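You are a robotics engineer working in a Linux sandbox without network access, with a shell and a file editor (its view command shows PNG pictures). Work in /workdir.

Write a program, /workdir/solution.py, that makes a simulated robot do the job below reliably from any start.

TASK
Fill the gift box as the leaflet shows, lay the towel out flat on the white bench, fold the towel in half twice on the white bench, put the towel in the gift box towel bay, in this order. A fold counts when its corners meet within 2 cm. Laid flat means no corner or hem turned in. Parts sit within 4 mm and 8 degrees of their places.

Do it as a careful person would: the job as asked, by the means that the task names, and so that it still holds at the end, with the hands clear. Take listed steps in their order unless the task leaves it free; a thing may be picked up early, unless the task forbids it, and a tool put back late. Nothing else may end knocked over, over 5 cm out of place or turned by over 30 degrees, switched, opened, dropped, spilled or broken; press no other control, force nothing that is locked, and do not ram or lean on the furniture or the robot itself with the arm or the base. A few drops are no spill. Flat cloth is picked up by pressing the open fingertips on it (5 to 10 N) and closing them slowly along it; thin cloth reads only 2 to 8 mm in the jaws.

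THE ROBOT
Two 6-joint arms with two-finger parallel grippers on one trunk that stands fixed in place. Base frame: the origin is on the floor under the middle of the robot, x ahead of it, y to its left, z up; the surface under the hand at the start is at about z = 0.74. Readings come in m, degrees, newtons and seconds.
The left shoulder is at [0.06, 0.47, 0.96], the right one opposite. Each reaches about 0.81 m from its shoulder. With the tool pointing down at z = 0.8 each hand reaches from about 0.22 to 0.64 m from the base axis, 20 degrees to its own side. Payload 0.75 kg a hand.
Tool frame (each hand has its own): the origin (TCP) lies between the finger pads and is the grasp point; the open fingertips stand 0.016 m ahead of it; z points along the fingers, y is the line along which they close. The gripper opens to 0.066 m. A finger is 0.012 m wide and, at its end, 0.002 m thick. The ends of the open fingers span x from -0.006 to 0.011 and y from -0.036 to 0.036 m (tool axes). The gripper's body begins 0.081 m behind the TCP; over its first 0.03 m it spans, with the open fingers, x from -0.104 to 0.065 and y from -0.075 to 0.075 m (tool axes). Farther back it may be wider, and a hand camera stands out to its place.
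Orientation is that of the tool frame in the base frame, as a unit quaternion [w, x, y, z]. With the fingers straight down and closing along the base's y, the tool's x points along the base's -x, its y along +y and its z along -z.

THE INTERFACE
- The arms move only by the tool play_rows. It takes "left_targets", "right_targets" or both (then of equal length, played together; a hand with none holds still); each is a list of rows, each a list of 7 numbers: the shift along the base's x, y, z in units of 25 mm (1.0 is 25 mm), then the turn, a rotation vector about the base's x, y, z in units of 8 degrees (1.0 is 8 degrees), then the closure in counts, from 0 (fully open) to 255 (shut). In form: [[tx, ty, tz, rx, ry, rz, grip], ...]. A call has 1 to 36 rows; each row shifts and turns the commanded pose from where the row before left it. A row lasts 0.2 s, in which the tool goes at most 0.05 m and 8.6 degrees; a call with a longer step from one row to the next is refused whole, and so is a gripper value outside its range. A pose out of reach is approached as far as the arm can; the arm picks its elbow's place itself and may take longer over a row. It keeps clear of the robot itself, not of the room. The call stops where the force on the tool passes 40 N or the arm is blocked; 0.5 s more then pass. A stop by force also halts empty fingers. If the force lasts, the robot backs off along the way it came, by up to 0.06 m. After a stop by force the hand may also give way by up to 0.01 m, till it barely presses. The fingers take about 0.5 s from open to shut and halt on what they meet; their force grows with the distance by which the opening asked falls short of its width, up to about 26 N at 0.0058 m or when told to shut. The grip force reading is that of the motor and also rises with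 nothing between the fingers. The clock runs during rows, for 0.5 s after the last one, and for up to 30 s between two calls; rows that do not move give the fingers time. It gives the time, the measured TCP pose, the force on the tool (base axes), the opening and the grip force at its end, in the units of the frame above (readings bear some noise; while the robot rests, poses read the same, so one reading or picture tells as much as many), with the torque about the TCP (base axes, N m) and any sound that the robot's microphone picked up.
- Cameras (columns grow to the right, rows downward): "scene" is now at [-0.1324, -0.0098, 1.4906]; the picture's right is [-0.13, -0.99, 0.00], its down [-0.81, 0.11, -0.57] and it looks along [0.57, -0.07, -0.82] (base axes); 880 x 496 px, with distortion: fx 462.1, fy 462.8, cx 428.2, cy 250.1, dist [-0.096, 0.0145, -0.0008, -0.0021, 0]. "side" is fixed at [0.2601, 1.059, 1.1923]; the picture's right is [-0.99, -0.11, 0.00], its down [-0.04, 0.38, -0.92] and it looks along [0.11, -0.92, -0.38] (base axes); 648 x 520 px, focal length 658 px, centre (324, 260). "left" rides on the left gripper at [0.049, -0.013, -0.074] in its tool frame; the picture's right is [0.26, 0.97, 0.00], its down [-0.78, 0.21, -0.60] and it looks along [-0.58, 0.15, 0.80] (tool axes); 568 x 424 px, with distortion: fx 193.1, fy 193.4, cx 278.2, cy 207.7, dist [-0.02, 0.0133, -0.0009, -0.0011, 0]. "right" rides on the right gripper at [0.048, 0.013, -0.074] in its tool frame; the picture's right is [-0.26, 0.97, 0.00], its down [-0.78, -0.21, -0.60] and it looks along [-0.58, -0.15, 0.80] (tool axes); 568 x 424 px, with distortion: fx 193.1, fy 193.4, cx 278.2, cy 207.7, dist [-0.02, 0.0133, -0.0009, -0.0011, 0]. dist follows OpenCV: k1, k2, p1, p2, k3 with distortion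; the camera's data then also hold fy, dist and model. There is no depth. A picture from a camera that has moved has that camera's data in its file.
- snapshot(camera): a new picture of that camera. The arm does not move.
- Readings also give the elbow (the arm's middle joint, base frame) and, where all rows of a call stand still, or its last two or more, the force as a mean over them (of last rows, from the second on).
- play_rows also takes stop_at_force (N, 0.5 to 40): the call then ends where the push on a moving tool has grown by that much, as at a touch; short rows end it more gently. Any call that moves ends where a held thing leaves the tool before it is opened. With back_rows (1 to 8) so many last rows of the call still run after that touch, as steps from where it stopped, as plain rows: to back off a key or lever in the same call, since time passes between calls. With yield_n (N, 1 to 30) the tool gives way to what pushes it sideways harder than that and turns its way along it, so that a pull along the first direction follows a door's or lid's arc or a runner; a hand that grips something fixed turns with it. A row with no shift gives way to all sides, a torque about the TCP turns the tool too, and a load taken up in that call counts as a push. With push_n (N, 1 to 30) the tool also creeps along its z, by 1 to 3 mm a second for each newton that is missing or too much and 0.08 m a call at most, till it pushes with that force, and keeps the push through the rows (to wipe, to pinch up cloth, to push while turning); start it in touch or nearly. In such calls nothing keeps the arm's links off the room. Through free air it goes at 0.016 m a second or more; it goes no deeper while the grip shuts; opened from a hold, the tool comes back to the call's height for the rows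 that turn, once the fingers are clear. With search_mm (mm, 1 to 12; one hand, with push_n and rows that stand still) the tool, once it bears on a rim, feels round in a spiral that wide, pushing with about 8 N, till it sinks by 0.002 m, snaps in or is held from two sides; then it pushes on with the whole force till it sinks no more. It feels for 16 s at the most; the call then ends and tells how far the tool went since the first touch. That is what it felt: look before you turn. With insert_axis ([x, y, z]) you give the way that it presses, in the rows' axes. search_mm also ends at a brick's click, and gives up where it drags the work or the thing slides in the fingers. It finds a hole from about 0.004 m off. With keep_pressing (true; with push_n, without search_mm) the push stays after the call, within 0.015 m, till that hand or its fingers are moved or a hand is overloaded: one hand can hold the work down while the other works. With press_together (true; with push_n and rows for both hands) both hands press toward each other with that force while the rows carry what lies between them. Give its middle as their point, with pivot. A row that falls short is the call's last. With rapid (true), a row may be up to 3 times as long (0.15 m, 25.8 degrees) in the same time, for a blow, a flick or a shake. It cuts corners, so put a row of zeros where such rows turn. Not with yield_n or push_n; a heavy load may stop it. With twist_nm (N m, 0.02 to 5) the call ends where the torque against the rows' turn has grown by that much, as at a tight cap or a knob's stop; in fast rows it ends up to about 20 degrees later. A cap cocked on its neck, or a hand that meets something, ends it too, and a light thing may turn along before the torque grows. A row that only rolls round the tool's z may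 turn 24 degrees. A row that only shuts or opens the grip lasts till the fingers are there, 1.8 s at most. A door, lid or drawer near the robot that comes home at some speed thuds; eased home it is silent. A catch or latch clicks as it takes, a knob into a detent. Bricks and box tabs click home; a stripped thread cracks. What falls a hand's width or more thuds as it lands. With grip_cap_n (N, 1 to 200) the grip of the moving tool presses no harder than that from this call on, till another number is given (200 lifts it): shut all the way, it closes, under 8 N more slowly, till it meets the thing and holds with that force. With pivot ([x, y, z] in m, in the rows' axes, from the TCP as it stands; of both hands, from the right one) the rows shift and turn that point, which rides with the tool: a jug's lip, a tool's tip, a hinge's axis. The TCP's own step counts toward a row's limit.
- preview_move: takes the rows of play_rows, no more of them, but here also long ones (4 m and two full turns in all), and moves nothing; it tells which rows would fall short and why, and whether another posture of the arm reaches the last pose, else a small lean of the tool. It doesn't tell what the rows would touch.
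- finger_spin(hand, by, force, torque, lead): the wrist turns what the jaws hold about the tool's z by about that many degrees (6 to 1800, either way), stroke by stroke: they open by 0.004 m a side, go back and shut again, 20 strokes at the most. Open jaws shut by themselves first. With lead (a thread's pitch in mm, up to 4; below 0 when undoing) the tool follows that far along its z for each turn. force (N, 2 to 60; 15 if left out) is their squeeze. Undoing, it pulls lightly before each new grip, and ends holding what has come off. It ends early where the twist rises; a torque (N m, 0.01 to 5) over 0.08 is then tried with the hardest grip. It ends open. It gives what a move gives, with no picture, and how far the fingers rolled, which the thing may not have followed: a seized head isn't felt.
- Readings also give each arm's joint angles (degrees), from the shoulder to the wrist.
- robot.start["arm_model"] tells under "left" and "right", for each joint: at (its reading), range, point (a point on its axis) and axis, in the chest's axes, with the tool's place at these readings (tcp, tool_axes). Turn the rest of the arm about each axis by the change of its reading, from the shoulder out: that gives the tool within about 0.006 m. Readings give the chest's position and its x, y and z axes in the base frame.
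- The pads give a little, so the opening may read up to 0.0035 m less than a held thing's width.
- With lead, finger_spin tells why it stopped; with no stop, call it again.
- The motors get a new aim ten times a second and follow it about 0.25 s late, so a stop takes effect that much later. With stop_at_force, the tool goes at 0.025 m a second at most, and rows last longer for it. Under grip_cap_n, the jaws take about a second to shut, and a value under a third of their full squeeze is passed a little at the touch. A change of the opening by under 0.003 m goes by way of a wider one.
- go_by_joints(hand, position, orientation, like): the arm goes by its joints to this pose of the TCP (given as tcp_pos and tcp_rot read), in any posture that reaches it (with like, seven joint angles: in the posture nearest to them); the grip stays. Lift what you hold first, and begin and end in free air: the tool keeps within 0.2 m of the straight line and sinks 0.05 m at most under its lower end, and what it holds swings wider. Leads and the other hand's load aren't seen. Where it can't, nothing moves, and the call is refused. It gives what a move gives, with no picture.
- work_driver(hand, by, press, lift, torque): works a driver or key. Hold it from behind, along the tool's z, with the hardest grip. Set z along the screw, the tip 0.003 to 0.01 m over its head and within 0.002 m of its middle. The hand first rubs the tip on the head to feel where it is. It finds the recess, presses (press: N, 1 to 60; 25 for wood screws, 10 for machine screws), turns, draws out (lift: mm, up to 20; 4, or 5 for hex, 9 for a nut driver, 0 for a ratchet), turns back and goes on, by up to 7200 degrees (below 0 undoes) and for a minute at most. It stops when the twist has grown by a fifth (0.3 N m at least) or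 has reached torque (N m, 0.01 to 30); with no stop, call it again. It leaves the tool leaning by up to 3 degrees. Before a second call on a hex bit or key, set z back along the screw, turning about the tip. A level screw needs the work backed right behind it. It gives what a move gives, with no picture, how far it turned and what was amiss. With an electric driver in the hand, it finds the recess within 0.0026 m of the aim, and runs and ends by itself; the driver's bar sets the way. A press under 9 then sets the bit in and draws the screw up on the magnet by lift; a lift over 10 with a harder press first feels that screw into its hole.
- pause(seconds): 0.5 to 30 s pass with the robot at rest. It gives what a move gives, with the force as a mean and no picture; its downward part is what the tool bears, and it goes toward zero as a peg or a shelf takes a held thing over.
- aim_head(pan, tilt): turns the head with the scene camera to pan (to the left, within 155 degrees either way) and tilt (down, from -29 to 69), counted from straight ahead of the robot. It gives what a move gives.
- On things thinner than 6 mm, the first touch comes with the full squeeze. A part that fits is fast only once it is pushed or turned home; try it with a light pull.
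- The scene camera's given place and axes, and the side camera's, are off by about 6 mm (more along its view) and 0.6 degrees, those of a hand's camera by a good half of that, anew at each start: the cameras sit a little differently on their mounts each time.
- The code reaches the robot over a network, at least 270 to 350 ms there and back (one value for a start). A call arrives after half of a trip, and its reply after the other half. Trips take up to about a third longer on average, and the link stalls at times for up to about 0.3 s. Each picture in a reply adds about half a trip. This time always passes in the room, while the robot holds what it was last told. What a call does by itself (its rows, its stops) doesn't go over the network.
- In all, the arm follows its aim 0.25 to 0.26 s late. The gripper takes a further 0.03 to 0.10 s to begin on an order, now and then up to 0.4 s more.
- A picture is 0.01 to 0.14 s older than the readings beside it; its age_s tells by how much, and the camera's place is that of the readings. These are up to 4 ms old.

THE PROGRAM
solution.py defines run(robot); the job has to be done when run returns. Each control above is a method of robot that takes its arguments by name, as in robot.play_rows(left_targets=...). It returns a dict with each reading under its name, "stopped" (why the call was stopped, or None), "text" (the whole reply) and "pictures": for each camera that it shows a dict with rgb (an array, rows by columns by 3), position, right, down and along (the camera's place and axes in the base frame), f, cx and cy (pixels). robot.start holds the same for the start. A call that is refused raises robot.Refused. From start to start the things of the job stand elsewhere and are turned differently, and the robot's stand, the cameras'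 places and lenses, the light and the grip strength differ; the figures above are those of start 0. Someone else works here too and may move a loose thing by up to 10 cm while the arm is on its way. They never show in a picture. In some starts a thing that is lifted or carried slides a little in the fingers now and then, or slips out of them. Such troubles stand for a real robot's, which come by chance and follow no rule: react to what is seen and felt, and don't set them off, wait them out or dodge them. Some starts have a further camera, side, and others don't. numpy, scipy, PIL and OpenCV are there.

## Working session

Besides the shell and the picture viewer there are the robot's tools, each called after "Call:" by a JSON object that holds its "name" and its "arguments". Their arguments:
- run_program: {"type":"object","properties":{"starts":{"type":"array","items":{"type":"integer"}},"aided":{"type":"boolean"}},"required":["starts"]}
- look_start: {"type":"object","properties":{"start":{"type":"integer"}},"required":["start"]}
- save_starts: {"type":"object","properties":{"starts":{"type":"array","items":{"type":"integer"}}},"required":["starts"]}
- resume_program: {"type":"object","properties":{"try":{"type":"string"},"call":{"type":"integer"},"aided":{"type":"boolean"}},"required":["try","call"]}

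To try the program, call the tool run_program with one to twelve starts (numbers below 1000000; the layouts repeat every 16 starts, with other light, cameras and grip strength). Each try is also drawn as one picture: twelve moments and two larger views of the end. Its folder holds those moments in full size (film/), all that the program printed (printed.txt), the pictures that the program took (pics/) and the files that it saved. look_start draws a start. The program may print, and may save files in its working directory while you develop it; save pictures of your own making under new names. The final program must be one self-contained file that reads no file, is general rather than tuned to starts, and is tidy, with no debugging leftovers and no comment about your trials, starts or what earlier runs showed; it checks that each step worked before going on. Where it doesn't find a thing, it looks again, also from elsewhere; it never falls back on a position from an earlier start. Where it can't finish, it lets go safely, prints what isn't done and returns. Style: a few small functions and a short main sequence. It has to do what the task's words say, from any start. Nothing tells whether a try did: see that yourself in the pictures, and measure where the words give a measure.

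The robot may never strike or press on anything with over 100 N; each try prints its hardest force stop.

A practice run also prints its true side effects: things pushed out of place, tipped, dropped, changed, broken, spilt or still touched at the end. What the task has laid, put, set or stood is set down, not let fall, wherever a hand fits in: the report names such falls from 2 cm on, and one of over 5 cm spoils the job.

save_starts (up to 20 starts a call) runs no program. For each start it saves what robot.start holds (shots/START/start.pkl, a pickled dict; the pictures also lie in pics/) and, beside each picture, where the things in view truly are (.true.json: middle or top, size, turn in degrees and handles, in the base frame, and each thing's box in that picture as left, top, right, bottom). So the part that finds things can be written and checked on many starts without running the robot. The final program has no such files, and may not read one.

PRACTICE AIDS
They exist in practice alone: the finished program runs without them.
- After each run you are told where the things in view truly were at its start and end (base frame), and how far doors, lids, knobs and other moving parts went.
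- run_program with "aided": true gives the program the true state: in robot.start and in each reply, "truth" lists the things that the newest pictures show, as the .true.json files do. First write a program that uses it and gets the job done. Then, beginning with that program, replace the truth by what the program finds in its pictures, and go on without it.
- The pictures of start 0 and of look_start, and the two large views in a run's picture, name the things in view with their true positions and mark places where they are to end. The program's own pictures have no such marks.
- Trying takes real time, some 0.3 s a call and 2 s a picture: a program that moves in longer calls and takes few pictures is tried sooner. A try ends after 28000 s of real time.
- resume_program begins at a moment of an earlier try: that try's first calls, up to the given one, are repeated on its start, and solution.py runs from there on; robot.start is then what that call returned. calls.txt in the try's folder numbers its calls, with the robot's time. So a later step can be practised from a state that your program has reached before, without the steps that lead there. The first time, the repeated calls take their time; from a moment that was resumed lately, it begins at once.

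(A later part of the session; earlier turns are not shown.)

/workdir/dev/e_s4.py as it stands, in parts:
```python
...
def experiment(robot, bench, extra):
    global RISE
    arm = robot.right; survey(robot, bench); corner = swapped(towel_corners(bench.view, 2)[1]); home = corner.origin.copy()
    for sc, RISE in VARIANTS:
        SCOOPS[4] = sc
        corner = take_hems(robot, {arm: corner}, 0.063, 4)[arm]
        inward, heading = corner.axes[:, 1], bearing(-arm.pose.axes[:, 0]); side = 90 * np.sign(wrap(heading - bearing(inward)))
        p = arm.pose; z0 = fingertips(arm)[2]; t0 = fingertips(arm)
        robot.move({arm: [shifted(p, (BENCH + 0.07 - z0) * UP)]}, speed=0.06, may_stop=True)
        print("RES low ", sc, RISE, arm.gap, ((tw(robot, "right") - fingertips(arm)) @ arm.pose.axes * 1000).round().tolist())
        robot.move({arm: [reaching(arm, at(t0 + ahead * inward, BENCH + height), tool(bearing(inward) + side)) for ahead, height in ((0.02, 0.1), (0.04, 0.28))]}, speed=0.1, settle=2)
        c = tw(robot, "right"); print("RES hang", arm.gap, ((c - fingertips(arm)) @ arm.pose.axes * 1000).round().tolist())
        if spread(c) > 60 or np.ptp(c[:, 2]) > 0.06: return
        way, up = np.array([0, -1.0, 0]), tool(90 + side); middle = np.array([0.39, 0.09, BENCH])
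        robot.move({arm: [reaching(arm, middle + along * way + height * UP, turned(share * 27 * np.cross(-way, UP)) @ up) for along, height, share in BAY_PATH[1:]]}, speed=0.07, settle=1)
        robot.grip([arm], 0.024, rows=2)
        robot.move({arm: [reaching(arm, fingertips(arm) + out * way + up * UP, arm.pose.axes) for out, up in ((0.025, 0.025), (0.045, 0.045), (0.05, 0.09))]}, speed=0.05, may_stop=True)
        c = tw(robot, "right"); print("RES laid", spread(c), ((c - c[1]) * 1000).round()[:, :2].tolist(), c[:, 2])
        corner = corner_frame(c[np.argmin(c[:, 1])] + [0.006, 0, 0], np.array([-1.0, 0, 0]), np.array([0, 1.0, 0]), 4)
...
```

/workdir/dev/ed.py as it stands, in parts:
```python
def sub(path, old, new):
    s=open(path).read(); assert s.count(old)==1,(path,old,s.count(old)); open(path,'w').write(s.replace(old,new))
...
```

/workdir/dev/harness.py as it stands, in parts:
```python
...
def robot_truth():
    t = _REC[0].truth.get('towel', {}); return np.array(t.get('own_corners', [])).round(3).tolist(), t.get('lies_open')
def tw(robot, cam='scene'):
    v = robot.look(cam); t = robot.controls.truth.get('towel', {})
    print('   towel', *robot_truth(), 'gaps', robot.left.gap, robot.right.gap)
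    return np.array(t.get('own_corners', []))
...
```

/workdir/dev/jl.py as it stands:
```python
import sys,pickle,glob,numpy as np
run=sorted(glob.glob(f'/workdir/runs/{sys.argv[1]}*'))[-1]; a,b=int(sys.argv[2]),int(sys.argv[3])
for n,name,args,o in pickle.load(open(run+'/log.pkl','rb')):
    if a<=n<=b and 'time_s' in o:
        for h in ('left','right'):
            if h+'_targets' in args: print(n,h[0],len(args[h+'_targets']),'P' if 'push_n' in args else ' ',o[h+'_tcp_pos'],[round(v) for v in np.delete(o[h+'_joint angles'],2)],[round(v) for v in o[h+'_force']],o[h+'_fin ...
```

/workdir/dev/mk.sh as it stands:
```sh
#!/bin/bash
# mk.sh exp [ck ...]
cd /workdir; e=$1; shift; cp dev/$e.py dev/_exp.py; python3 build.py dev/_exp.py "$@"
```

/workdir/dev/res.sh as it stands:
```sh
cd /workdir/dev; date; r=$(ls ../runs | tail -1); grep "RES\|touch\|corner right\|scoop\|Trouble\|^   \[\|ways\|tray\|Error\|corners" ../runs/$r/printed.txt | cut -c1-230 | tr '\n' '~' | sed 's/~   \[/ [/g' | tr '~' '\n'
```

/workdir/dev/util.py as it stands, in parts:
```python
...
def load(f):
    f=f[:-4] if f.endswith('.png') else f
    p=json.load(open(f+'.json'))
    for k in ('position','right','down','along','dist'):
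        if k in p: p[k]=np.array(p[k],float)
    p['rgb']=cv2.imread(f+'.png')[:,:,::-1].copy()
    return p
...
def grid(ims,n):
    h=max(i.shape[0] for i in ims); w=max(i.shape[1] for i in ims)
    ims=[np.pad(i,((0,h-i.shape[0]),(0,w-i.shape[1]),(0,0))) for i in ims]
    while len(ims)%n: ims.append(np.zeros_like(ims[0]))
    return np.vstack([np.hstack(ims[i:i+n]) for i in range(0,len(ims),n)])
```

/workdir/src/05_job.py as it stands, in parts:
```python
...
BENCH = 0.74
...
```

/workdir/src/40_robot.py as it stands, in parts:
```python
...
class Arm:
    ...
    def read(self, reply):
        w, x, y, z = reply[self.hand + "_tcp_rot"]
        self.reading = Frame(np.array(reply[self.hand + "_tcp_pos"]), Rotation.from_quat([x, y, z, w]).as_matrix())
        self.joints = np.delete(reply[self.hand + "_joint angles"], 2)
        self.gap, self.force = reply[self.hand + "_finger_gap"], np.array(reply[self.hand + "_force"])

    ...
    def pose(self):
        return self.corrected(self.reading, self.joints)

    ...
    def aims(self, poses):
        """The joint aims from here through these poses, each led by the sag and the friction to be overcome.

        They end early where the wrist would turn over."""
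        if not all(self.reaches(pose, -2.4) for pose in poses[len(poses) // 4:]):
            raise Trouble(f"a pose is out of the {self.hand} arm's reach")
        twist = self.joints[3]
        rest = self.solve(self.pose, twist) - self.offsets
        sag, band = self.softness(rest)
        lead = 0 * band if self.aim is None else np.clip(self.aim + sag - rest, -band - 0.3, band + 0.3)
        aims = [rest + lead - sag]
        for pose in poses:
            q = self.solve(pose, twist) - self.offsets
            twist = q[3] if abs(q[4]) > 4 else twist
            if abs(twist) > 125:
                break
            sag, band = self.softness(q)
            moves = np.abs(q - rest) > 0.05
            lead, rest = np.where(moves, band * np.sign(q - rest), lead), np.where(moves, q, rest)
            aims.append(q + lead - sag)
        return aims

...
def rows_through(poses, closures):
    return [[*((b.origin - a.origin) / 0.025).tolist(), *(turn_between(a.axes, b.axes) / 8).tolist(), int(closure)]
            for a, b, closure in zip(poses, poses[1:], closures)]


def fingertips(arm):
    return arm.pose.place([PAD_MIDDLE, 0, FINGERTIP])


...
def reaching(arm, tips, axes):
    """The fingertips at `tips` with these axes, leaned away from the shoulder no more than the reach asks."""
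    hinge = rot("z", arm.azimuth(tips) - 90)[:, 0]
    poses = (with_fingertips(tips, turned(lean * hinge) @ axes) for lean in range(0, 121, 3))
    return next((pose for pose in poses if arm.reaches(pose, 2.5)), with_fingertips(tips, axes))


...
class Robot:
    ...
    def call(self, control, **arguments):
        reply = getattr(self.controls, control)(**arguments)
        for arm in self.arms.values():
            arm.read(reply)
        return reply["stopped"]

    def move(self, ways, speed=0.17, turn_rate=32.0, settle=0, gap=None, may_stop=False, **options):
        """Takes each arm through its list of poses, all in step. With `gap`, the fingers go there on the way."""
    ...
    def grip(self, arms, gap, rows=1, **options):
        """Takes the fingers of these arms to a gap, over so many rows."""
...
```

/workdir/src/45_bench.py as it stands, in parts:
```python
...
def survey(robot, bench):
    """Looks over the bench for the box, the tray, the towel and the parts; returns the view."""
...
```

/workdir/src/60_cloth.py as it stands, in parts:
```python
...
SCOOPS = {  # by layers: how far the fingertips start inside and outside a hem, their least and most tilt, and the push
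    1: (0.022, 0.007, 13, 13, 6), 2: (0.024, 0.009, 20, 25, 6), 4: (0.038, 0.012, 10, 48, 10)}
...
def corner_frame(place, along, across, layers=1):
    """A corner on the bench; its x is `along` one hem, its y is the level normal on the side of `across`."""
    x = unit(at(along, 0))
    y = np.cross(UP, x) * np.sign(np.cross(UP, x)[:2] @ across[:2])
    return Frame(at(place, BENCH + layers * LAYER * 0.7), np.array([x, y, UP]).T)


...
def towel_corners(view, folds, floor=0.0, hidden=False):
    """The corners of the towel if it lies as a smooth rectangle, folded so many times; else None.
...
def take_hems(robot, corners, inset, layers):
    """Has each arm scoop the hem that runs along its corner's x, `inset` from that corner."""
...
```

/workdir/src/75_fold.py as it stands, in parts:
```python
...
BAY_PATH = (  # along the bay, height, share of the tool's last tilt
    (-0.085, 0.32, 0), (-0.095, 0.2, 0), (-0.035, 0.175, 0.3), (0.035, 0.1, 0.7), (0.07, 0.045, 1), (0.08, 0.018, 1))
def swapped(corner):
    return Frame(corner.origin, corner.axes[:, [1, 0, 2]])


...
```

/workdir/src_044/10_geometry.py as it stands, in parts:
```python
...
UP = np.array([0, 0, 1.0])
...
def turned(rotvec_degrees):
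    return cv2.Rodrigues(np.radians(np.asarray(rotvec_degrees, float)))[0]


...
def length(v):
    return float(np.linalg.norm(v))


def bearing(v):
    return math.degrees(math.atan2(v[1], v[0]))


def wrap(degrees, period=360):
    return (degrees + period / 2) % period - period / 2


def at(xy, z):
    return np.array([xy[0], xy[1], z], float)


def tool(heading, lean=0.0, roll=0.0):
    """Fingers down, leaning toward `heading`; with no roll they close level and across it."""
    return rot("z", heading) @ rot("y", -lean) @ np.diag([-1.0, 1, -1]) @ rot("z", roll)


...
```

Call:
{"name": "resume_program", "arguments": {"try": "044_start18", "call": 375, "aided": true}}

```text
start 18: the program ran to its end; ended at 743 s after 21 calls; force stops 0; side effects: gift tray was pushed out of place; gift towel is still touched; picture: runs/055_start18/film.png
truly, at the start (base frame, m): gift box middle [0.437, -0.391, 0.758], turned -99.0 degrees; shampoo bottle middle [0.46, 0.12, 0.781], turned 76.0 degrees; body wash bottle middle [0.548, 0.013, 0.781], turned -71.0 degrees; lotion bottle middle [0.399, 0.131, 0.781], turned -75.0 degrees; bath oil bottle middle [0.292, 0.023, 0.781], turned -162.0 degrees; bath salt jar middle [0.417, 0.033, 0.766], turned -16.0 degrees; hand cream jar middle [0.475, -0.163, 0.763], turned 28.0 degrees; candle tin middle [0.277, -0.073, 0.761], turned -12.0 degrees; towel middle [0.41, 0.329, 0.773], its own corners [[0.281, 0.344, 0.744], [0.42, 0.4, 0.749], [0.536, 0.285, 0.747], [0.436, 0.396, 0.749]], 22% lying open; white bench top [0.54, -0.03, 0.74], turned -90.0 degrees; gift box towel bay top [0.448, -0.322, 0.744], turned -99.0 degrees; towel tray middle [0.49, 0.368, 0.751], turned -113.0 degrees
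truly, at the end (base frame, m): gift box middle [0.437, -0.391, 0.758], turned -99.0 degrees; shampoo bottle middle [0.509, -0.535, 0.785], turned -12.0 degrees; body wash bottle middle [0.449, -0.524, 0.785], turned -89.0 degrees; lotion bottle middle [0.387, -0.516, 0.785], turned -63.0 degrees; bath oil bottle middle [0.326, -0.506, 0.785], turned 119.0 degrees; bath salt jar middle [0.512, -0.466, 0.77], turned -145.0 degrees; hand cream jar middle [0.427, -0.453, 0.767], turned 60.0 degrees; candle tin middle [0.343, -0.44, 0.765], turned -31.0 degrees; towel middle [0.378, 0.092, 0.752], its own corners [[0.391, -0.012, 0.743], [0.389, -0.021, 0.755], [0.386, -0.02, 0.761], [0.395, -0.01, 0.774]], 25% lying open; white bench top [0.54, -0.03, 0.74], turned -90.0 degrees; leaflet middle [0.75, -0.161, 0.873], turned -86.0 degrees
```

```bash
bash /workdir/dev/res.sh | grep -v corners
```

```text
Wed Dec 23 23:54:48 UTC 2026
   [376 scene]
  corner right [-1. -2.  0.] 0.89 corner 1 off [ 8. -4. -1.] (z [0.743 0.749 0.755 0.769])
  touch [(np.float64(3.0), np.float64(13.4))]
  scoop [('right', 0.0095)] [384 right]
RES low  (0.038, 0.012, 10, 48, 10) 0.0035 0.009 [[-42.0, -18.0, -11.0], [-47.0, -7.0, -22.0], [-47.0, -1.0, -32.0], [-41.0, 14.0, -25.0]] [386 right]
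RES hang 0.009 [[-43.0, -22.0, -6.0], [-50.0, -6.0, -17.0], [-51.0, -0.0, -26.0], [-46.0, 12.0, -17.0]] [390 right]
RES laid 18.0 [[0.0, 1.0], [0.0, 0.0], [-3.0, 5.0], [1.0, 18.0]] [0.743 0.749 0.755 0.768] [392 right]
  corner right [1. 1. 0.] 0.69 corner 1 off [ 7.  1. -1.] (z [0.743 0.749 0.755 0.768])
  touch [(np.float64(2.2), np.float64(16.0))]
```

```bash
cd /workdir/dev; grep -v "^ *$" ../runs/055_start18/printed.txt | tail -12 | cut -c1-200; python3 jl.py 055 379 400 | cut -c1-200; python3 - <<'E'
import pickle
for n,name,args,o in pickle.load(open(f'/workdir/runs/055_start18/log.pkl','rb'))[-1:]: print(n,o['text'][-700:])
E
```

```text
    self.call("go_by_joints", hand=arm.hand, position=position.tolist(), like=np.insert(q, 2, 0).tolist(),
              orientation=np.roll(Rotation.from_matrix(axes).as_quat(), 1).tolist())
  File "solution.py", line 773, in call
    reply = getattr(self.controls, control)(**arguments)
  File "solution.py", line 2210, in f
    o = getattr(s.r, name)(**a); s.n += 1; s.note(o)
Refused: it found no way there; nothing moved
end t=742.1 real=107
379 r 5   [0.4222, 0.0348, 0.7637] [52, 61, 49, 10, 57, 49] [-1, -3, 4] 0.0493  
380 r 4 P [0.4221, 0.0347, 0.7614] [52, 61, 48, 10, 58, 49] [-8, -13, 13] 0.0501  
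381 r 17 P [0.4317, 0.0606, 0.755] [47, 57, 71, 73, 28, -11] [-7, -12, 13] 0.0101  
382 r 3   [0.4253, 0.0592, 0.7604] [47, 56, 72, 70, 29, -8] [10, 8, -5] 0.0095  
383 r 6   [0.4181, 0.057, 0.8051] [48, 50, 75, 62, 30, 2] [8, 7, -7] 0.009  
385 r 17   [0.4139, 0.1072, 1.0201] [58, 47, 32, 1, 63, 60] [2, 4, -5] 0.009  
387 r 28   [0.3896, 0.0054, 0.7857] [49, 45, 80, 32, 36, 24] [0, 2, 4] 0.009  
388 r 3   [0.3898, 0.0045, 0.7835] [49, 45, 80, 31, 36, 24] [-3, -3, 3] 0.0241  
389 r 12   [0.3841, -0.0462, 0.8729] [45, 29, 90, 30, 44, 23] [-2, -1, -6] 0.0241  
391 r 7   [0.3418, -0.0484, 0.8001] [52, 35, 92, 15, 40, 39] [2, 2, 4] 0.0501  
393 r 7   [0.3466, -0.0317, 0.7672] [55, 40, 90, 8, 34, 64] [-6, -10, 3] 0.0501  
394 r 4 P [0.3483, -0.0292, 0.7618] [55, 41, 89, 8, 34, 64] [-11, -19, 16] 0.0515  
395 r 17 P [0.3617, 0.0024, 0.7546] [52, 44, 104, 138, 22, -66] [-6, -9, 13] 0.009  
395  0.06]
left_finger_gap: 0.0316
left_grip_force: 0.1
left_joint angles: [-39.7, -23.0, 0.0, 120.1, 3.0, 82.3, -7.6]
left_elbow: [0.012, 0.43, 1.259]
right_tcp_pos: [0.3617, 0.0024, 0.7546]
right_tcp_rot: [0.084, 0.118, 0.896, 0.419]
right_force: [-5.5, -9.4, 13.4]
right_mean force: [-5.07, -9.09, 12.18]
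right_moment: [0.06, -0.06, 0.04]
right_finger_gap: 0.009
right_grip_force: 24.3
right_joint angles: [52.3, 44.0, 0.0, 103.6, 137.9, 21.9, -66.2]
right_elbow: [0.214, -0.2709, 1.1342]
right joints allow a turn about the tool's z of: [240.0, -110.0]
chest position: [-0.0002, -0.0001, 0.96]
chest axes: [[1.0, 0.0, 0.0002], [0.0, 1.0, 0.0001], [-0.0002, -0.0001, 1.0]]
head pan, tilt: [-0.1, 46.0]
```

```bash
cd /workdir; PYTHONPATH=dev python3 - <<'E'
from ed import *
sub('src/40_robot.py',"if abs(twist) > 125:","if abs(twist) > (125 if pose.origin[2] > BENCH + 0.15 else 159):")
sub('dev/e_s4.py',"np.array([0.39, 0.09, BENCH])","np.array([0.43, 0.125, BENCH])")
sub('dev/e_s4.py',"* 3\n","* 4\n")
E
dev/mk.sh e_s4 runs/044_start18/ck_done3_375.pkl
```

```text
runs/044_start18/ck_done3_375.pkl resume at call 375
```

Call:
{"name": "resume_program", "arguments": {"try": "044_start18", "call": 375, "aided": true}}

```text
start 18: the program ran to its end; ended at 770 s after 31 calls; force stops 0; side effects: gift tray was pushed out of place; picture: runs/056_start18/film.png
truly, at the start (base frame, m): gift box middle [0.437, -0.391, 0.758], turned -99.0 degrees; shampoo bottle middle [0.46, 0.12, 0.781], turned 76.0 degrees; body wash bottle middle [0.548, 0.013, 0.781], turned -71.0 degrees; lotion bottle middle [0.399, 0.131, 0.781], turned -75.0 degrees; bath oil bottle middle [0.292, 0.023, 0.781], turned -162.0 degrees; bath salt jar middle [0.417, 0.033, 0.766], turned -16.0 degrees; hand cream jar middle [0.475, -0.163, 0.763], turned 28.0 degrees; candle tin middle [0.277, -0.073, 0.761], turned -12.0 degrees; towel middle [0.41, 0.329, 0.773], its own corners [[0.281, 0.344, 0.744], [0.42, 0.4, 0.749], [0.536, 0.285, 0.747], [0.436, 0.396, 0.749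]], 22% lying open; white bench top [0.54, -0.03, 0.74], turned -90.0 degrees; gift box towel bay top [0.448, -0.322, 0.744], turned -99.0 degrees; towel tray middle [0.49, 0.368, 0.751], turned -113.0 degrees
truly, at the end (base frame, m): gift box middle [0.437, -0.391, 0.758], turned -99.0 degrees; shampoo bottle middle [0.509, -0.535, 0.785], turned -12.0 degrees; body wash bottle middle [0.449, -0.524, 0.785], turned -89.0 degrees; lotion bottle middle [0.387, -0.516, 0.785], turned -63.0 degrees; bath oil bottle middle [0.326, -0.506, 0.785], turned 119.0 degrees; bath salt jar middle [0.512, -0.466, 0.77], turned -145.0 degrees; hand cream jar middle [0.427, -0.453, 0.767], turned 60.0 degrees; candle tin middle [0.343, -0.44, 0.765], turned -31.0 degrees; towel middle [0.435, 0.108, 0.758], its own corners [[0.461, 0.017, 0.745], [0.448, 0.0, 0.743], [0.445, -0.005, 0.754], [0.455, 0.006, 0.772]], 23% lying open; white bench top [0.54, -0.03, 0.74], turned -90.0 degrees; gift box towel bay top [0.448, -0.322, 0.744], turned -99.0 degrees; leaflet middle [0.75, -0.161, 0.873], turned -86.0 degrees
```

```bash
bash /workdir/dev/res.sh | grep -v corners
```

```text
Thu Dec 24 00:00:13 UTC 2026
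   [376 scene]
  corner right [-2. -2.  0.] 0.95 corner 1 off [ 7. -4. -1.] (z [0.743 0.749 0.755 0.769])
  touch [(np.float64(3.0), np.float64(14.5))]
  scoop [('right', 0.0095)] [384 right]
RES low  (0.038, 0.012, 10, 48, 10) 0.0035 0.0092 [[-42.0, -23.0, -17.0], [-48.0, -7.0, -25.0], [-49.0, 1.0, -34.0], [-43.0, 14.0, -30.0]] [386 right]
RES hang 0.0092 [[-45.0, -21.0, -14.0], [-51.0, -6.0, -19.0], [-53.0, 1.0, -28.0], [-47.0, 11.0, -21.0]] [390 right]
RES laid 20.8 [[8.0, 6.0], [0.0, 0.0], [-9.0, -6.0], [-11.0, 2.0]] [0.749 0.752 0.755 0.777] [392 right]
  corner right [17.  1.  0.] 0.55 corner 0 off [  6. -11.  -1.] (z [0.749 0.752 0.755 0.777])
  touch [(np.float64(2.6), np.float64(11.4))]
  scoop [('right', 0.0095)] [398 right]
RES low  (0.038, 0.012, 10, 48, 10) 0.0035 0.009 [[-40.0, -9.0, -17.0], [-37.0, -17.0, -20.0], [-37.0, -16.0, -33.0], [-32.0, 5.0, -41.0]] [400 right]
RES hang 0.009 [[-45.0, -18.0, -3.0], [-32.0, -25.0, -12.0], [-37.0, -15.0, -30.0], [-35.0, 6.0, -35.0]] [404 right]
RES laid 27.2 [[13.0, 17.0], [0.0, 0.0], [-3.0, -5.0], [7.0, 6.0]] [0.745 0.743 0.754 0.772] [406 right]
  corner right [26. 14.  0.] 0.86 corner 0 off [16. -8.  3.] (z [0.745 0.743 0.754 0.772])
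    raise Trouble("a corner of the towel is not where it was seen")
<run_path>.Trouble: a corner of the towel is not where it was seen
```

```bash
cd /workdir/dev; cat > fs.py <<'E'
import glob,re,sys,ast,numpy as np
np.set_printoptions(precision=0,suppress=True,linewidth=200)
for d in sorted(sum((glob.glob(f'/workdir/runs/{p}*') for p in sys.argv[1:]),[])):
    L=open(d+'/printed.txt').read().split('\n')
    for i,l in enumerate(L):
        m=re.match(r'== checkpoint done([234])_',l)
        if m and L[i+2].startswith('  truth'):
            c=np.array(ast.literal_eval(L[i+2][8:])[0]); 
            if not len(c): continue
            c=c[np.argsort(c[:,2])]
            if m[1]=='2':
                if np.ptp(c[:,1])<0.3: continue
                r=c[c[:,1]<c[:,1].mean()]; q=c[c[:,1]>c[:,1].mean()]
                print(d[-11:],'fold1 top-bottom right',(r[-1]-r[0])*1000,'left',(q[-1]-q[0])*1000)
            else: print(d[-11:],'fold2' if m[1]=='3' else 'bay  ',((c-c[0])*1000)[1:].round().tolist(), round(1000*max(np.linalg.norm((a-b)[:2]) for a in c for b in c)))
E
python3 fs.py 041 042 043 044
```

```text
042_start14 fold1 top-bottom right [ 1. -2. 16.] left [-5. -3.  6.]
042_start14 fold2 [[4.0, -4.0, 6.0], [14.0, -14.0, 12.0], [23.0, 1.0, 22.0]] 23
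042_start14 fold1 top-bottom right [ 0. -3.  6.] left [11. -7.  9.]
042_start14 fold2 [[1.0, -3.0, 5.0], [8.0, -5.0, 15.0], [-4.0, 2.0, 20.0]] 14
042_start14 fold2 [[1.0, -3.0, 5.0], [8.0, -5.0, 15.0], [-4.0, 2.0, 20.0]] 14
042_start15 fold1 top-bottom right [-1. -5. 15.] left [ 3. -2.  8.]
042_start15 fold2 [[1.0, -5.0, 6.0], [3.0, -9.0, 14.0], [-2.0, 6.0, 19.0]] 16
042_start15 fold2 [[1.0, -5.0, 6.0], [3.0, -9.0, 14.0], [-2.0, 6.0, 19.0]] 16
042_start21 fold1 top-bottom right [-2.  3.  6.] left [ 4. -4. 10.]
042_start21 fold2 [[-1.0, 2.0, 6.0], [0.0, -7.0, 12.0], [-7.0, 9.0, 18.0]] 17
042_start21 fold2 [[-1.0, 2.0, 6.0], [0.0, -7.0, 12.0], [-7.0, 9.0, 18.0]] 17
042_start21 fold1 top-bottom right [ 1. -6.  8.] left [ 2. -4.  7.]
042_start26 fold1 top-bottom right [ 1. -6. 12.] left [ 1. -4.  6.]
042_start26 fold2 [[2.0, -6.0, 6.0], [6.0, -7.0, 12.0], [3.0, 0.0, 25.0]] 9
042_start26 fold2 [[2.0, -6.0, 6.0], [6.0, -7.0, 12.0], [3.0, 0.0, 25.0]] 9
044_start16 fold1 top-bottom right [-3. -4. 21.] left [ 3. -3.  5.]
044_start17 fold1 top-bottom right [-3.  1. 21.] left [ 0. -3.  5.]
044_start17 fold2 [[1.0, 0.0, 6.0], [2.0, -9.0, 12.0], [5.0, 4.0, 17.0]] 13
044_start17 bay   [[154.0, -38.0, 1.0], [159.0, -30.0, 7.0], [145.0, -26.0, 10.0]] 162
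044_start17 fold1 top-bottom right [ 3. -4. 14.] left [ 2.  1. 11.]
044_start18 fold1 top-bottom right [-2. -4. 13.] left [ 1. -5. 13.]
044_start18 fold2 [[1.0, -4.0, 6.0], [1.0, -11.0, 12.0], [-1.0, 5.0, 26.0]] 16
044_start18 bay   [[4.0, 8.0, 5.0], [-174.0, 66.0, 15.0], [-13.0, 10.0, 20.0]] 187
044_start18 fold1 top-bottom right [-2. -7.  8.] left [-1. -5.  9.]
044_start25 fold1 top-bottom right [ 4. -8. 15.] left [ 1. -7.  9.]
044_start25 fold2 [[6.0, -8.0, 5.0], [9.0, -7.0, 11.0], [9.0, 4.0, 22.0]] 12
044_start25 bay   [[14.0, 1.0, 1.0], [14.0, 4.0, 6.0], [7.0, 24.0, 19.0]] 25
```

```bash
cd /workdir/dev; python3 - <<'E'
import cv2,glob,numpy as np
from util import grid
def g(r,n,c=(90,0,450,300)):
    im=cv2.imread(glob.glob(f'/workdir/runs/{r}_start18/v{n:04d}_*.png')[0])[c[1]:c[3],c[0]:c[2]]
    im=cv2.resize(im,(432,360),interpolation=cv2.INTER_CUBIC); im=np.clip(255*(im/255.)**0.6,0,255).astype(np.uint8); cv2.putText(im,f'{r}:{n}',(3,14),0,0.5,(0,255,255),1); return im
ims=[g('055',384),g('055',386),g('055',392),g('056',384),g('056',386),g('056',392),g('056',398),g('056',400),g('056',406)]
cv2.imwrite('/workdir/v/a.png',grid(ims,3))
E
```

```text
(no output)
```

View /workdir/v/a.png

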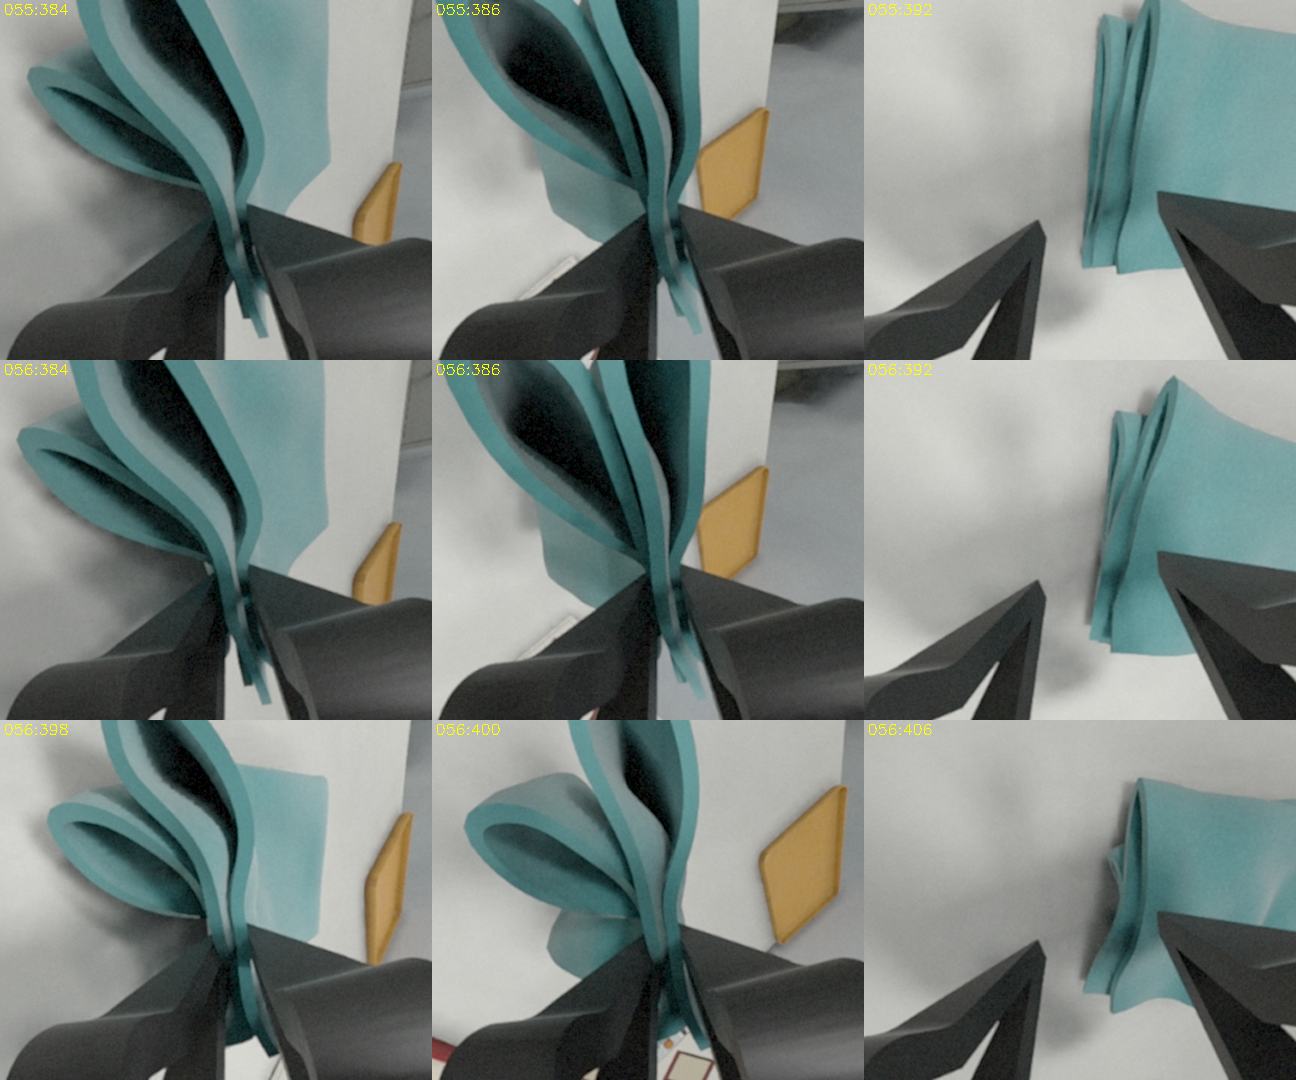

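```bash
cd /workdir; cat > dev/e_s4.py <<'E'
QUIET = True
def spread(c): return round(1000 * max(length((a - b)[:2]) for a in c for b in c), 1)
def rel(c): return f"{spread(c)} {((c - c.mean(0)) * 1000).round()[:, :2].astype(int).tolist()} z {((c[:, 2] - BENCH) * 1000).round()}"
def press(robot, ways, closures, force):
    robot.call("play_rows", push_n=force, **AXIS, **{arm.hand + "_targets": rows_through(way + way[-1:] * len(closures), closures) for arm, way in ways.items()})
    for arm in ways: arm.closure, arm.aim = closures[-1], None
def experiment(robot, bench, extra):
    global RISE, AXIS
    arm = robot.right; survey(robot, bench); corner = swapped(towel_corners(bench.view, 2)[1]); print("RES", rel(np.array(robot_truth()[0])))
    for sc, RISE, AXIS, inset, tilt, last in VARIANTS:
        SCOOPS[4] = sc
        corner = take_hems(robot, {arm: corner}, inset, 4)[arm]
        inward, heading = corner.axes[:, 1], bearing(-arm.pose.axes[:, 0]); side = 90 * np.sign(wrap(heading - bearing(inward)))
        t0 = fingertips(arm)
        robot.move({arm: [reaching(arm, at(t0 + ahead * inward, BENCH + height), tool(bearing(inward) + side)) for ahead, height in ((0.02, 0.1), (0.04, 0.28))]}, speed=0.1, settle=2)
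        c = tw(robot, "right"); print("RES hang", arm.gap, ((c - fingertips(arm)) @ arm.pose.axes * 1000).round().astype(int).tolist())
        if spread(c) > 60 or np.ptp(c[:, 2]) > 0.06: return
        way, up = np.array([0, -1.0, 0]), tool(90 + side); middle = np.array([0.43, 0.125, BENCH])
        robot.move({arm: [reaching(arm, middle + along * way + height * UP, turned(share * tilt * np.cross(-way, UP)) @ up) for along, height, share in BAY_PATH[1:-1] + (last,)]}, speed=0.07, settle=1)
        print("RES held", rel(tw(robot, "right")))
        robot.grip([arm], 0.024, rows=2)
        robot.move({arm: [reaching(arm, fingertips(arm) + out * way + up * UP, arm.pose.axes) for out, up in ((0.025, 0.02), (0.045, 0.04), (0.05, 0.09))]}, speed=0.05, may_stop=True)
        c = tw(robot, "right"); print("RES laid", rel(c))
        corner = corner_frame((c[:, 0].max() + 0.004, c[:, 1].min()), np.array([-1.0, 0, 0]), np.array([0, 1.0, 0]), 4)
VARIANTS = [((0.038, 0.012, 10, 48, 10), 0.0035, {'insert_axis': [0, 0, -1]}, 0.045, 40, (0.08, 0.014, 1))] * 2
E
dev/mk.sh e_s4 runs/044_start18/ck_done3_375.pkl; sed -i 's/corner right\\|//; s/\\|corners//; s/touch\\|//' dev/res.sh
```

```text
runs/044_start18/ck_done3_375.pkl resume at call 375
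```

Call:
{"name": "resume_program", "arguments": {"try": "044_start18", "call": 375, "aided": true}}

```text
start 18: the program ran to its end; ended at 729 s after 16 calls; force stops 1, the hardest at 40 N; side effects: gift tray was pushed out of place; picture: runs/057_start18/film.png
truly, at the start (base frame, m): gift box middle [0.437, -0.391, 0.758], turned -99.0 degrees; shampoo bottle middle [0.46, 0.12, 0.781], turned 76.0 degrees; body wash bottle middle [0.548, 0.013, 0.781], turned -71.0 degrees; lotion bottle middle [0.399, 0.131, 0.781], turned -75.0 degrees; bath oil bottle middle [0.292, 0.023, 0.781], turned -162.0 degrees; bath salt jar middle [0.417, 0.033, 0.766], turned -16.0 degrees; hand cream jar middle [0.475, -0.163, 0.763], turned 28.0 degrees; candle tin middle [0.277, -0.073, 0.761], turned -12.0 degrees; towel middle [0.41, 0.329, 0.773], its own corners [[0.281, 0.344, 0.744], [0.42, 0.4, 0.749], [0.536, 0.285, 0.747], [0.436, 0.396, 0.749]], 22% lying open; white bench top [0.54, -0.03, 0.74], turned -90.0 degrees; gift box towel bay top [0.448, -0.322, 0.744], turned -99.0 degrees; towel tray middle [0.49, 0.368, 0.751], turned -113.0 degrees
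truly, at the end (base frame, m): gift box middle [0.437, -0.391, 0.758], turned -99.0 degrees; shampoo bottle middle [0.509, -0.535, 0.785], turned -12.0 degrees; body wash bottle middle [0.449, -0.524, 0.785], turned -89.0 degrees; lotion bottle middle [0.387, -0.516, 0.785], turned -63.0 degrees; bath oil bottle middle [0.326, -0.506, 0.785], turned 119.0 degrees; bath salt jar middle [0.512, -0.466, 0.77], turned -145.0 degrees; hand cream jar middle [0.427, -0.453, 0.767], turned 60.0 degrees; candle tin middle [0.343, -0.44, 0.765], turned -31.0 degrees; towel middle [0.433, 0.13, 0.757], its own corners [[0.494, 0.134, 0.758], [0.464, 0.021, 0.743], [0.459, 0.007, 0.748], [0.455, 0.008, 0.759]], 24% lying open; white bench top [0.54, -0.03, 0.74], turned -90.0 degrees; gift box towel bay top [0.448, -0.322, 0.744], turned -99.0 degrees; leaflet middle [0.75, -0.161, 0.873], turned -86.0 degrees
```

```bash
bash /workdir/dev/res.sh; cd /workdir/dev; python3 jl.py $(ls ../runs | tail -1) 379 383 | cut -c1-150
```

```text
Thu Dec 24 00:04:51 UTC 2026
   [376 scene]
RES 16.1 [[0, 3], [1, -2], [1, -8], [-1, 8]] z [ 3.  9. 15. 29.] [378 right] [call 381 stopped: stopped in row 5 (right hand): the force on the tool passed its limit at 40 N (the reading ]
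  scoop [('right', 0.0084)] [384 right]
RES hang 0.0081 [[-38, -12, 1], [-39, -6, -8], [-41, -2, -20], [-33, 8, -25]] [386 right]
RES held 110.6 [[20, 79], [-7, -26], [-4, -29], [-9, -24]] z [18. 15. 28. 39.] [389 right]
RES laid 131.9 [[26, 92], [-4, -22], [-9, -36], [-13, -34]] z [18.  3.  8. 19.] [391 right]
    raise Trouble("a corner of the towel is not where it was seen")
<run_path>.Trouble: a corner of the towel is not where it was seen
379 r 5   [0.4349, 0.0348, 0.7652] [51, 62, 45, 10, 58, 52] [0, 0, 4] 0.0493  
380 r 4 P [0.4352, 0.0349, 0.7616] [51, 62, 45, 10, 58, 51] [-8, -12, 14] 0.0496  
381 r 17 P [0.4359, 0.0394, 0.7637] [50, 60, 50, 14, 52, 48] [-6, -6, 0] 0.0431  stopped in row 5 (right hand): the force on the tool passed 
382 r 3   [0.4354, 0.038, 0.782] [50, 59, 50, 13, 55, 49] [-3, -3, -5] 0.0084  
383 r 16   [0.4386, 0.0751, 1.0253] [55, 53, 17, 0, 78, 60] [-6, -11, -2] 0.0081  
```

```bash
cd /workdir && wc -l src/* && ls dev && cat src/75_fold.py
```

```text
    11 src/00_head.py
    48 src/05_job.py
    89 src/10_geometry.py
   157 src/20_view.py
   308 src/30_things.py
   280 src/40_robot.py
   190 src/45_bench.py
   236 src/50_parts.py
   144 src/55_pack.py
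   188 src/60_cloth.py
   112 src/62_room.py
   127 src/65_hang.py
    82 src/70_spread.py
   127 src/75_fold.py
    91 src/90_main.py
  2190 total
_exp.py
base0.py
built.py
cloth0.py
cloth_old.py
e_all.py
e_drop.py
e_f1.py
e_f2.py
e_f3.py
e_f4.py
e_f5.py
e_f6.py
e_f7.py
e_f8.py
e_f9.py
e_g1.py
e_g2.py
e_id.py
e_items.py
e_keep.py
e_s.py
e_s2.py
e_s3.py
e_s4.py
e_t1.py
e_t10.py
e_t11.py
e_t12.py
e_t2.py
e_t3.py
e_t4.py
e_t5.py
e_t6.py
e_t7.py
e_t8.py
e_t9.py
e_w.py
ed.py
fit_box.py
fit_err.py
fit_fingers.py
fit_play.py
fs.py
grips.pkl
handerr.pkl
harness.py
held.pkl
jl.py
layouts.py
lg.py
lib.py
m.py
ma.sh
mk.sh
mock.py
res.sh
sm.sh
st1.py
t1.py
t10.py
t11.py
t12.py
t13.py
t14.py
t15.py
t16.py
t17.py
t18.py
t19.py
t2.py
t20.py
t21.py
t22.py
t23.py
t24.py
t25.py
t26.py
t27.py
t28.py
t29.py
t3.py
t30.py
t31.py
t32.py
t33.py
t34.py
t4.py
t5.py
t6.py
t7.py
t8.py
t9.py
t_scene.py
tips.pkl
util.py
# ---------------------------------------------------------------- folding the towel and stowing it

TRAIL = 0.8  # a lifted and drawn towel reaches this share of its length from the fingers
STUB = {1: 0.012, 2: 0.012}  # by layers: a released hem falls so far beyond the fingertips
ASIDE = {1: (0, -0.004, 0), 2: (0.004, 0, 0)}  # by layers: makes up for the outer layer's longer way round the folds
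TILTS, STOW_INSET = (36, 27, 18, 9, 0, -9), 0.055
BAY_PATH = (  # along the bay, height, share of the tool's last tilt
    (-0.085, 0.32, 0), (-0.095, 0.2, 0), (-0.035, 0.175, 0.3), (0.035, 0.1, 0.7), (0.07, 0.045, 1), (0.08, 0.018, 1))


def swapped(corner):
    return Frame(corner.origin, corner.axes[:, [1, 0, 2]])


def lower_hem(robot, arm, way, stretch):
    """How far the lower layer's hem lies beyond the fingertips, judged over a stretch on the camera's side."""
    view, steps = robot.look(arm.hand), np.arange(-0.02, 0.06, 0.0005)
    beside = np.cross(UP, way) * np.sign(np.cross(UP, way) @ arm.pose.axes[:, 0])
    points = at(fingertips(arm), BENCH + LAYER) + steps[:, None, None] * way + np.arange(0.007, stretch, 0.001)[:, None] * beside
    return steps[np.argmax(view.sample(towel_evidence(view), view.project(points)).sum(1).cumsum())]


def fold_over(robot, starts, goals, inset, layers, pull):
    """Folds the towel so that the corner at each arm's start comes onto the corner at its goal.

    Their frames have x along the hem and y toward the fold. The towel is first drawn back by `pull`."""
    starts = take_hems(robot, starts, inset, layers)
    way = unit(sum(at(goals[arm].origin - starts[arm].origin, 0) for arm in starts))
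    span = np.mean([length(goals[arm].origin - starts[arm].origin) for arm in starts])
    axes = {arm: tool(bearing(way) + 90 * np.sign(wrap(bearing(-arm.pose.axes[:, 0]) - bearing(way)))) for arm in starts}
    leads, top, low = dict.fromkeys(starts, 0.004 * layers), span / 2 - 0.018, 0.005 + 2 * layers * LAYER

    def go(steps, speed):
        robot.move({arm: [reaching(arm, at(goal.place([inset, 0, 0]) + ASIDE[layers] + (leads[arm] * (height > low) - back) * way, BENCH + height),
                                   axes[arm]) for back, height in steps] for arm, goal in goals.items()}, speed=speed, settle=1)
        check_hold(starts, layers)

    goals = {arm: shifted(goal, -pull * way) for arm, goal in goals.items()}
    go([(0.9 * span - pull, 0.3 * span), (TRAIL * span, 0.4 * span)], 0.1)
    for tolerance in (0.0048, 0.007, 0.01, 0.013):
        view = robot.look("scene")
        goals = {arm: fit_corner(view, goal, 0.05)[0] for arm, goal in goals.items()}
        if layers == 1:
            goals = {arm: see_corner(robot, arm, goal, 0.03) for arm, goal in goals.items()}
        print("  goal", [robot.controls.near(goal.origin) for goal in goals.values()])  # DEBUG
        go([(span / 2, top), (top - 0.004, top), (0.036, 0.048 + layers * LAYER), (0.015, low), (0.004, low)], 0.07)
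        misses = {arm: lower_hem(robot, arm, way, min(inset - 0.005, 0.04)) - STUB[layers] for arm in starts}
        print("  misses", [round(1000 * m) for m in misses.values()], [fingertips(arm) for arm in starts], robot_truth())  # DEBUG
        if max(map(abs, misses.values())) < tolerance:
            break
        go([(0.04, 0.05), (span / 2, top), (TRAIL * span, 0.4 * span)], 0.1)
        leads = {arm: leads[arm] + 0.6 * misses[arm] for arm in starts}
    else:
        raise Trouble("the towel's hems do not come to meet")
    let_go(robot, dict.fromkeys(starts, way))
    print([pairs(tw(robot, arm.hand)) for arm in starts][-1])  # DEBUG


def fold_lengthwise(robot, bench, corners):
    """With both hands, lays the near long hem on the far one."""
    far_left, far_right, near_right, near_left = corners
    crease = np.mean([corner.origin[0] for corner in corners])
    fold_over(robot, {robot.left: near_left, robot.right: near_right}, {robot.left: far_left, robot.right: far_right},
              INSET, 1, max(crease - max(bench.front + 0.03, 0.31), 0.01))


def fold_across(robot, bench, corners):
    """With the left hand, lays the strip's left end on its right end."""
    far_left, far_right, _, _ = corners
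    fold_over(robot, {robot.left: swapped(far_left)}, {robot.left: swapped(far_right)}, 0.05, 2,
              max(towel_site(bench)[1] + 0.1 - far_right.origin[1], 0.015))


def way_into_bay(arm, bench, hem, grip_side):
    """The direction and the poses of the best way to trail the folded towel into its bay, held `hem` off its middle."""
    obstacles, options = Obstacles(bench.heights(towel=False)), []
    for sign, tilt in itertools.product((1, -1), TILTS):
        way = sign * bench.box.axes[:, 1]
        upright = tool(bearing(-way) + grip_side)
        middle = bench.box.place(BAY_MIDDLE) + upright[:, 0] * hem
        poses = [reaching(arm, middle + along * way + height * UP, turned(share * tilt * np.cross(-way, UP)) @ upright)
                 for along, height, share in BAY_PATH]
        room = min(obstacles.room(pose.place(gripper_points(arm.hand, 0.024))) for pose in poses[-2:])
        if room and all(arm.reaches(pose) and arm.bend(pose) > 8 for pose in poses):
            askew = length(poses[-1].axes[:, 2] - unit(-UP - 0.7 * way))
            options.append((2 * askew + (1.5, 0.5, 0, 0)[room - 1] + abs(arm.solve(poses[-1])[5]) / 400, way, poses))
    if not options:
        raise Trouble("the right hand has no way into the towel bay")
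    print("  ways", [(round(o[0], 2), o[1][:2].round(1).tolist(), o[2][-1].axes[:, 2].round(2).tolist()) for o in sorted(options, key=lambda o: o[0])[:3]])  # DEBUG
    return min(options, key=lambda option: option[0])[1:]


def stow_towel(robot, bench, corners):
    """With the right hand, takes the folded towel by its open end and trails it into the bay."""
    arm, inset = robot.right, STOW_INSET
    corner = take_hems(robot, {arm: swapped(corners[1])}, inset + 0.008, 4)[arm]
    inward, heading = corner.axes[:, 1], bearing(-arm.pose.axes[:, 0])
    grip_side = 90 * np.sign(wrap(heading - bearing(inward)))
    hem = (inset - TOWEL_WIDTH / 4) * np.sign(corner.axes[:, 0] @ arm.pose.axes[:, 0])
    print("RES", arm.gap, ((tw(robot, "right") - fingertips(arm)) @ arm.pose.axes * 1000).round().tolist())  # DEBUG
    robot.move({arm: [reaching(arm, fingertips(arm) + ahead * inward + height * UP, tool(bearing(inward) + grip_side))
                      for ahead, height in ((0.02, 0.09), (0.03, 0.31))]}, speed=0.1)
    check_hold([arm], 4)
    way, poses = way_into_bay(arm, bench, hem, grip_side)
    robot.move({arm: poses[:1]}, speed=0.1, settle=3)
    check_hold([arm], 4)
    print("RES", arm.gap, ((tw(robot) - fingertips(arm)) @ arm.pose.axes * 1000).round().tolist())  # DEBUG
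    robot.move({arm: poses[1:]}, speed=0.07, settle=1)
    check_hold([arm], 4)
    print("RES", (bench.box.local(tw(robot, "right")) * 1000).round().tolist())  # DEBUG
    robot.grip([arm], 0.024, rows=2)
    robot.move({arm: [reaching(arm, fingertips(arm) + out * way + up * UP, arm.pose.axes)
                      for out, up in ((0.025, 0.025), (0.045, 0.045), (0.05, 0.09))]}, speed=0.05, may_stop=True)
    print("RES", (bench.box.local(tw(robot, "right")) * 1000).round().tolist())  # DEBUG


def towel_in_bay(bench):
    """Whether the last look over the bench shows the towel, neatly folded, inside the bay's walls."""
    view, (a, b) = bench.view, BOX_HALF
    rim = [(-a, -b), (DIVIDER[1], -b), (DIVIDER[1], b), (-a, b)]
    walls = [bench.box.place([(*end, z) for end in ends for z in (0.02, BOX_HEIGHT)]) for ends in zip(rim, np.roll(rim, 1, 0))]
    hidden = view.covered_by(*walls, *bench.hulls()) & (view.likeness(TOWEL_COLOUR) < 0.5)
    corners = towel_corners(view, 2, BOX_FLOOR, hidden)
    return bool(corners) and all(np.all(np.abs(bench.box.local(corner.origin) - BAY_MIDDLE)[:2] < (0.103, b + 0.012))
                                 for corner in corners)
```

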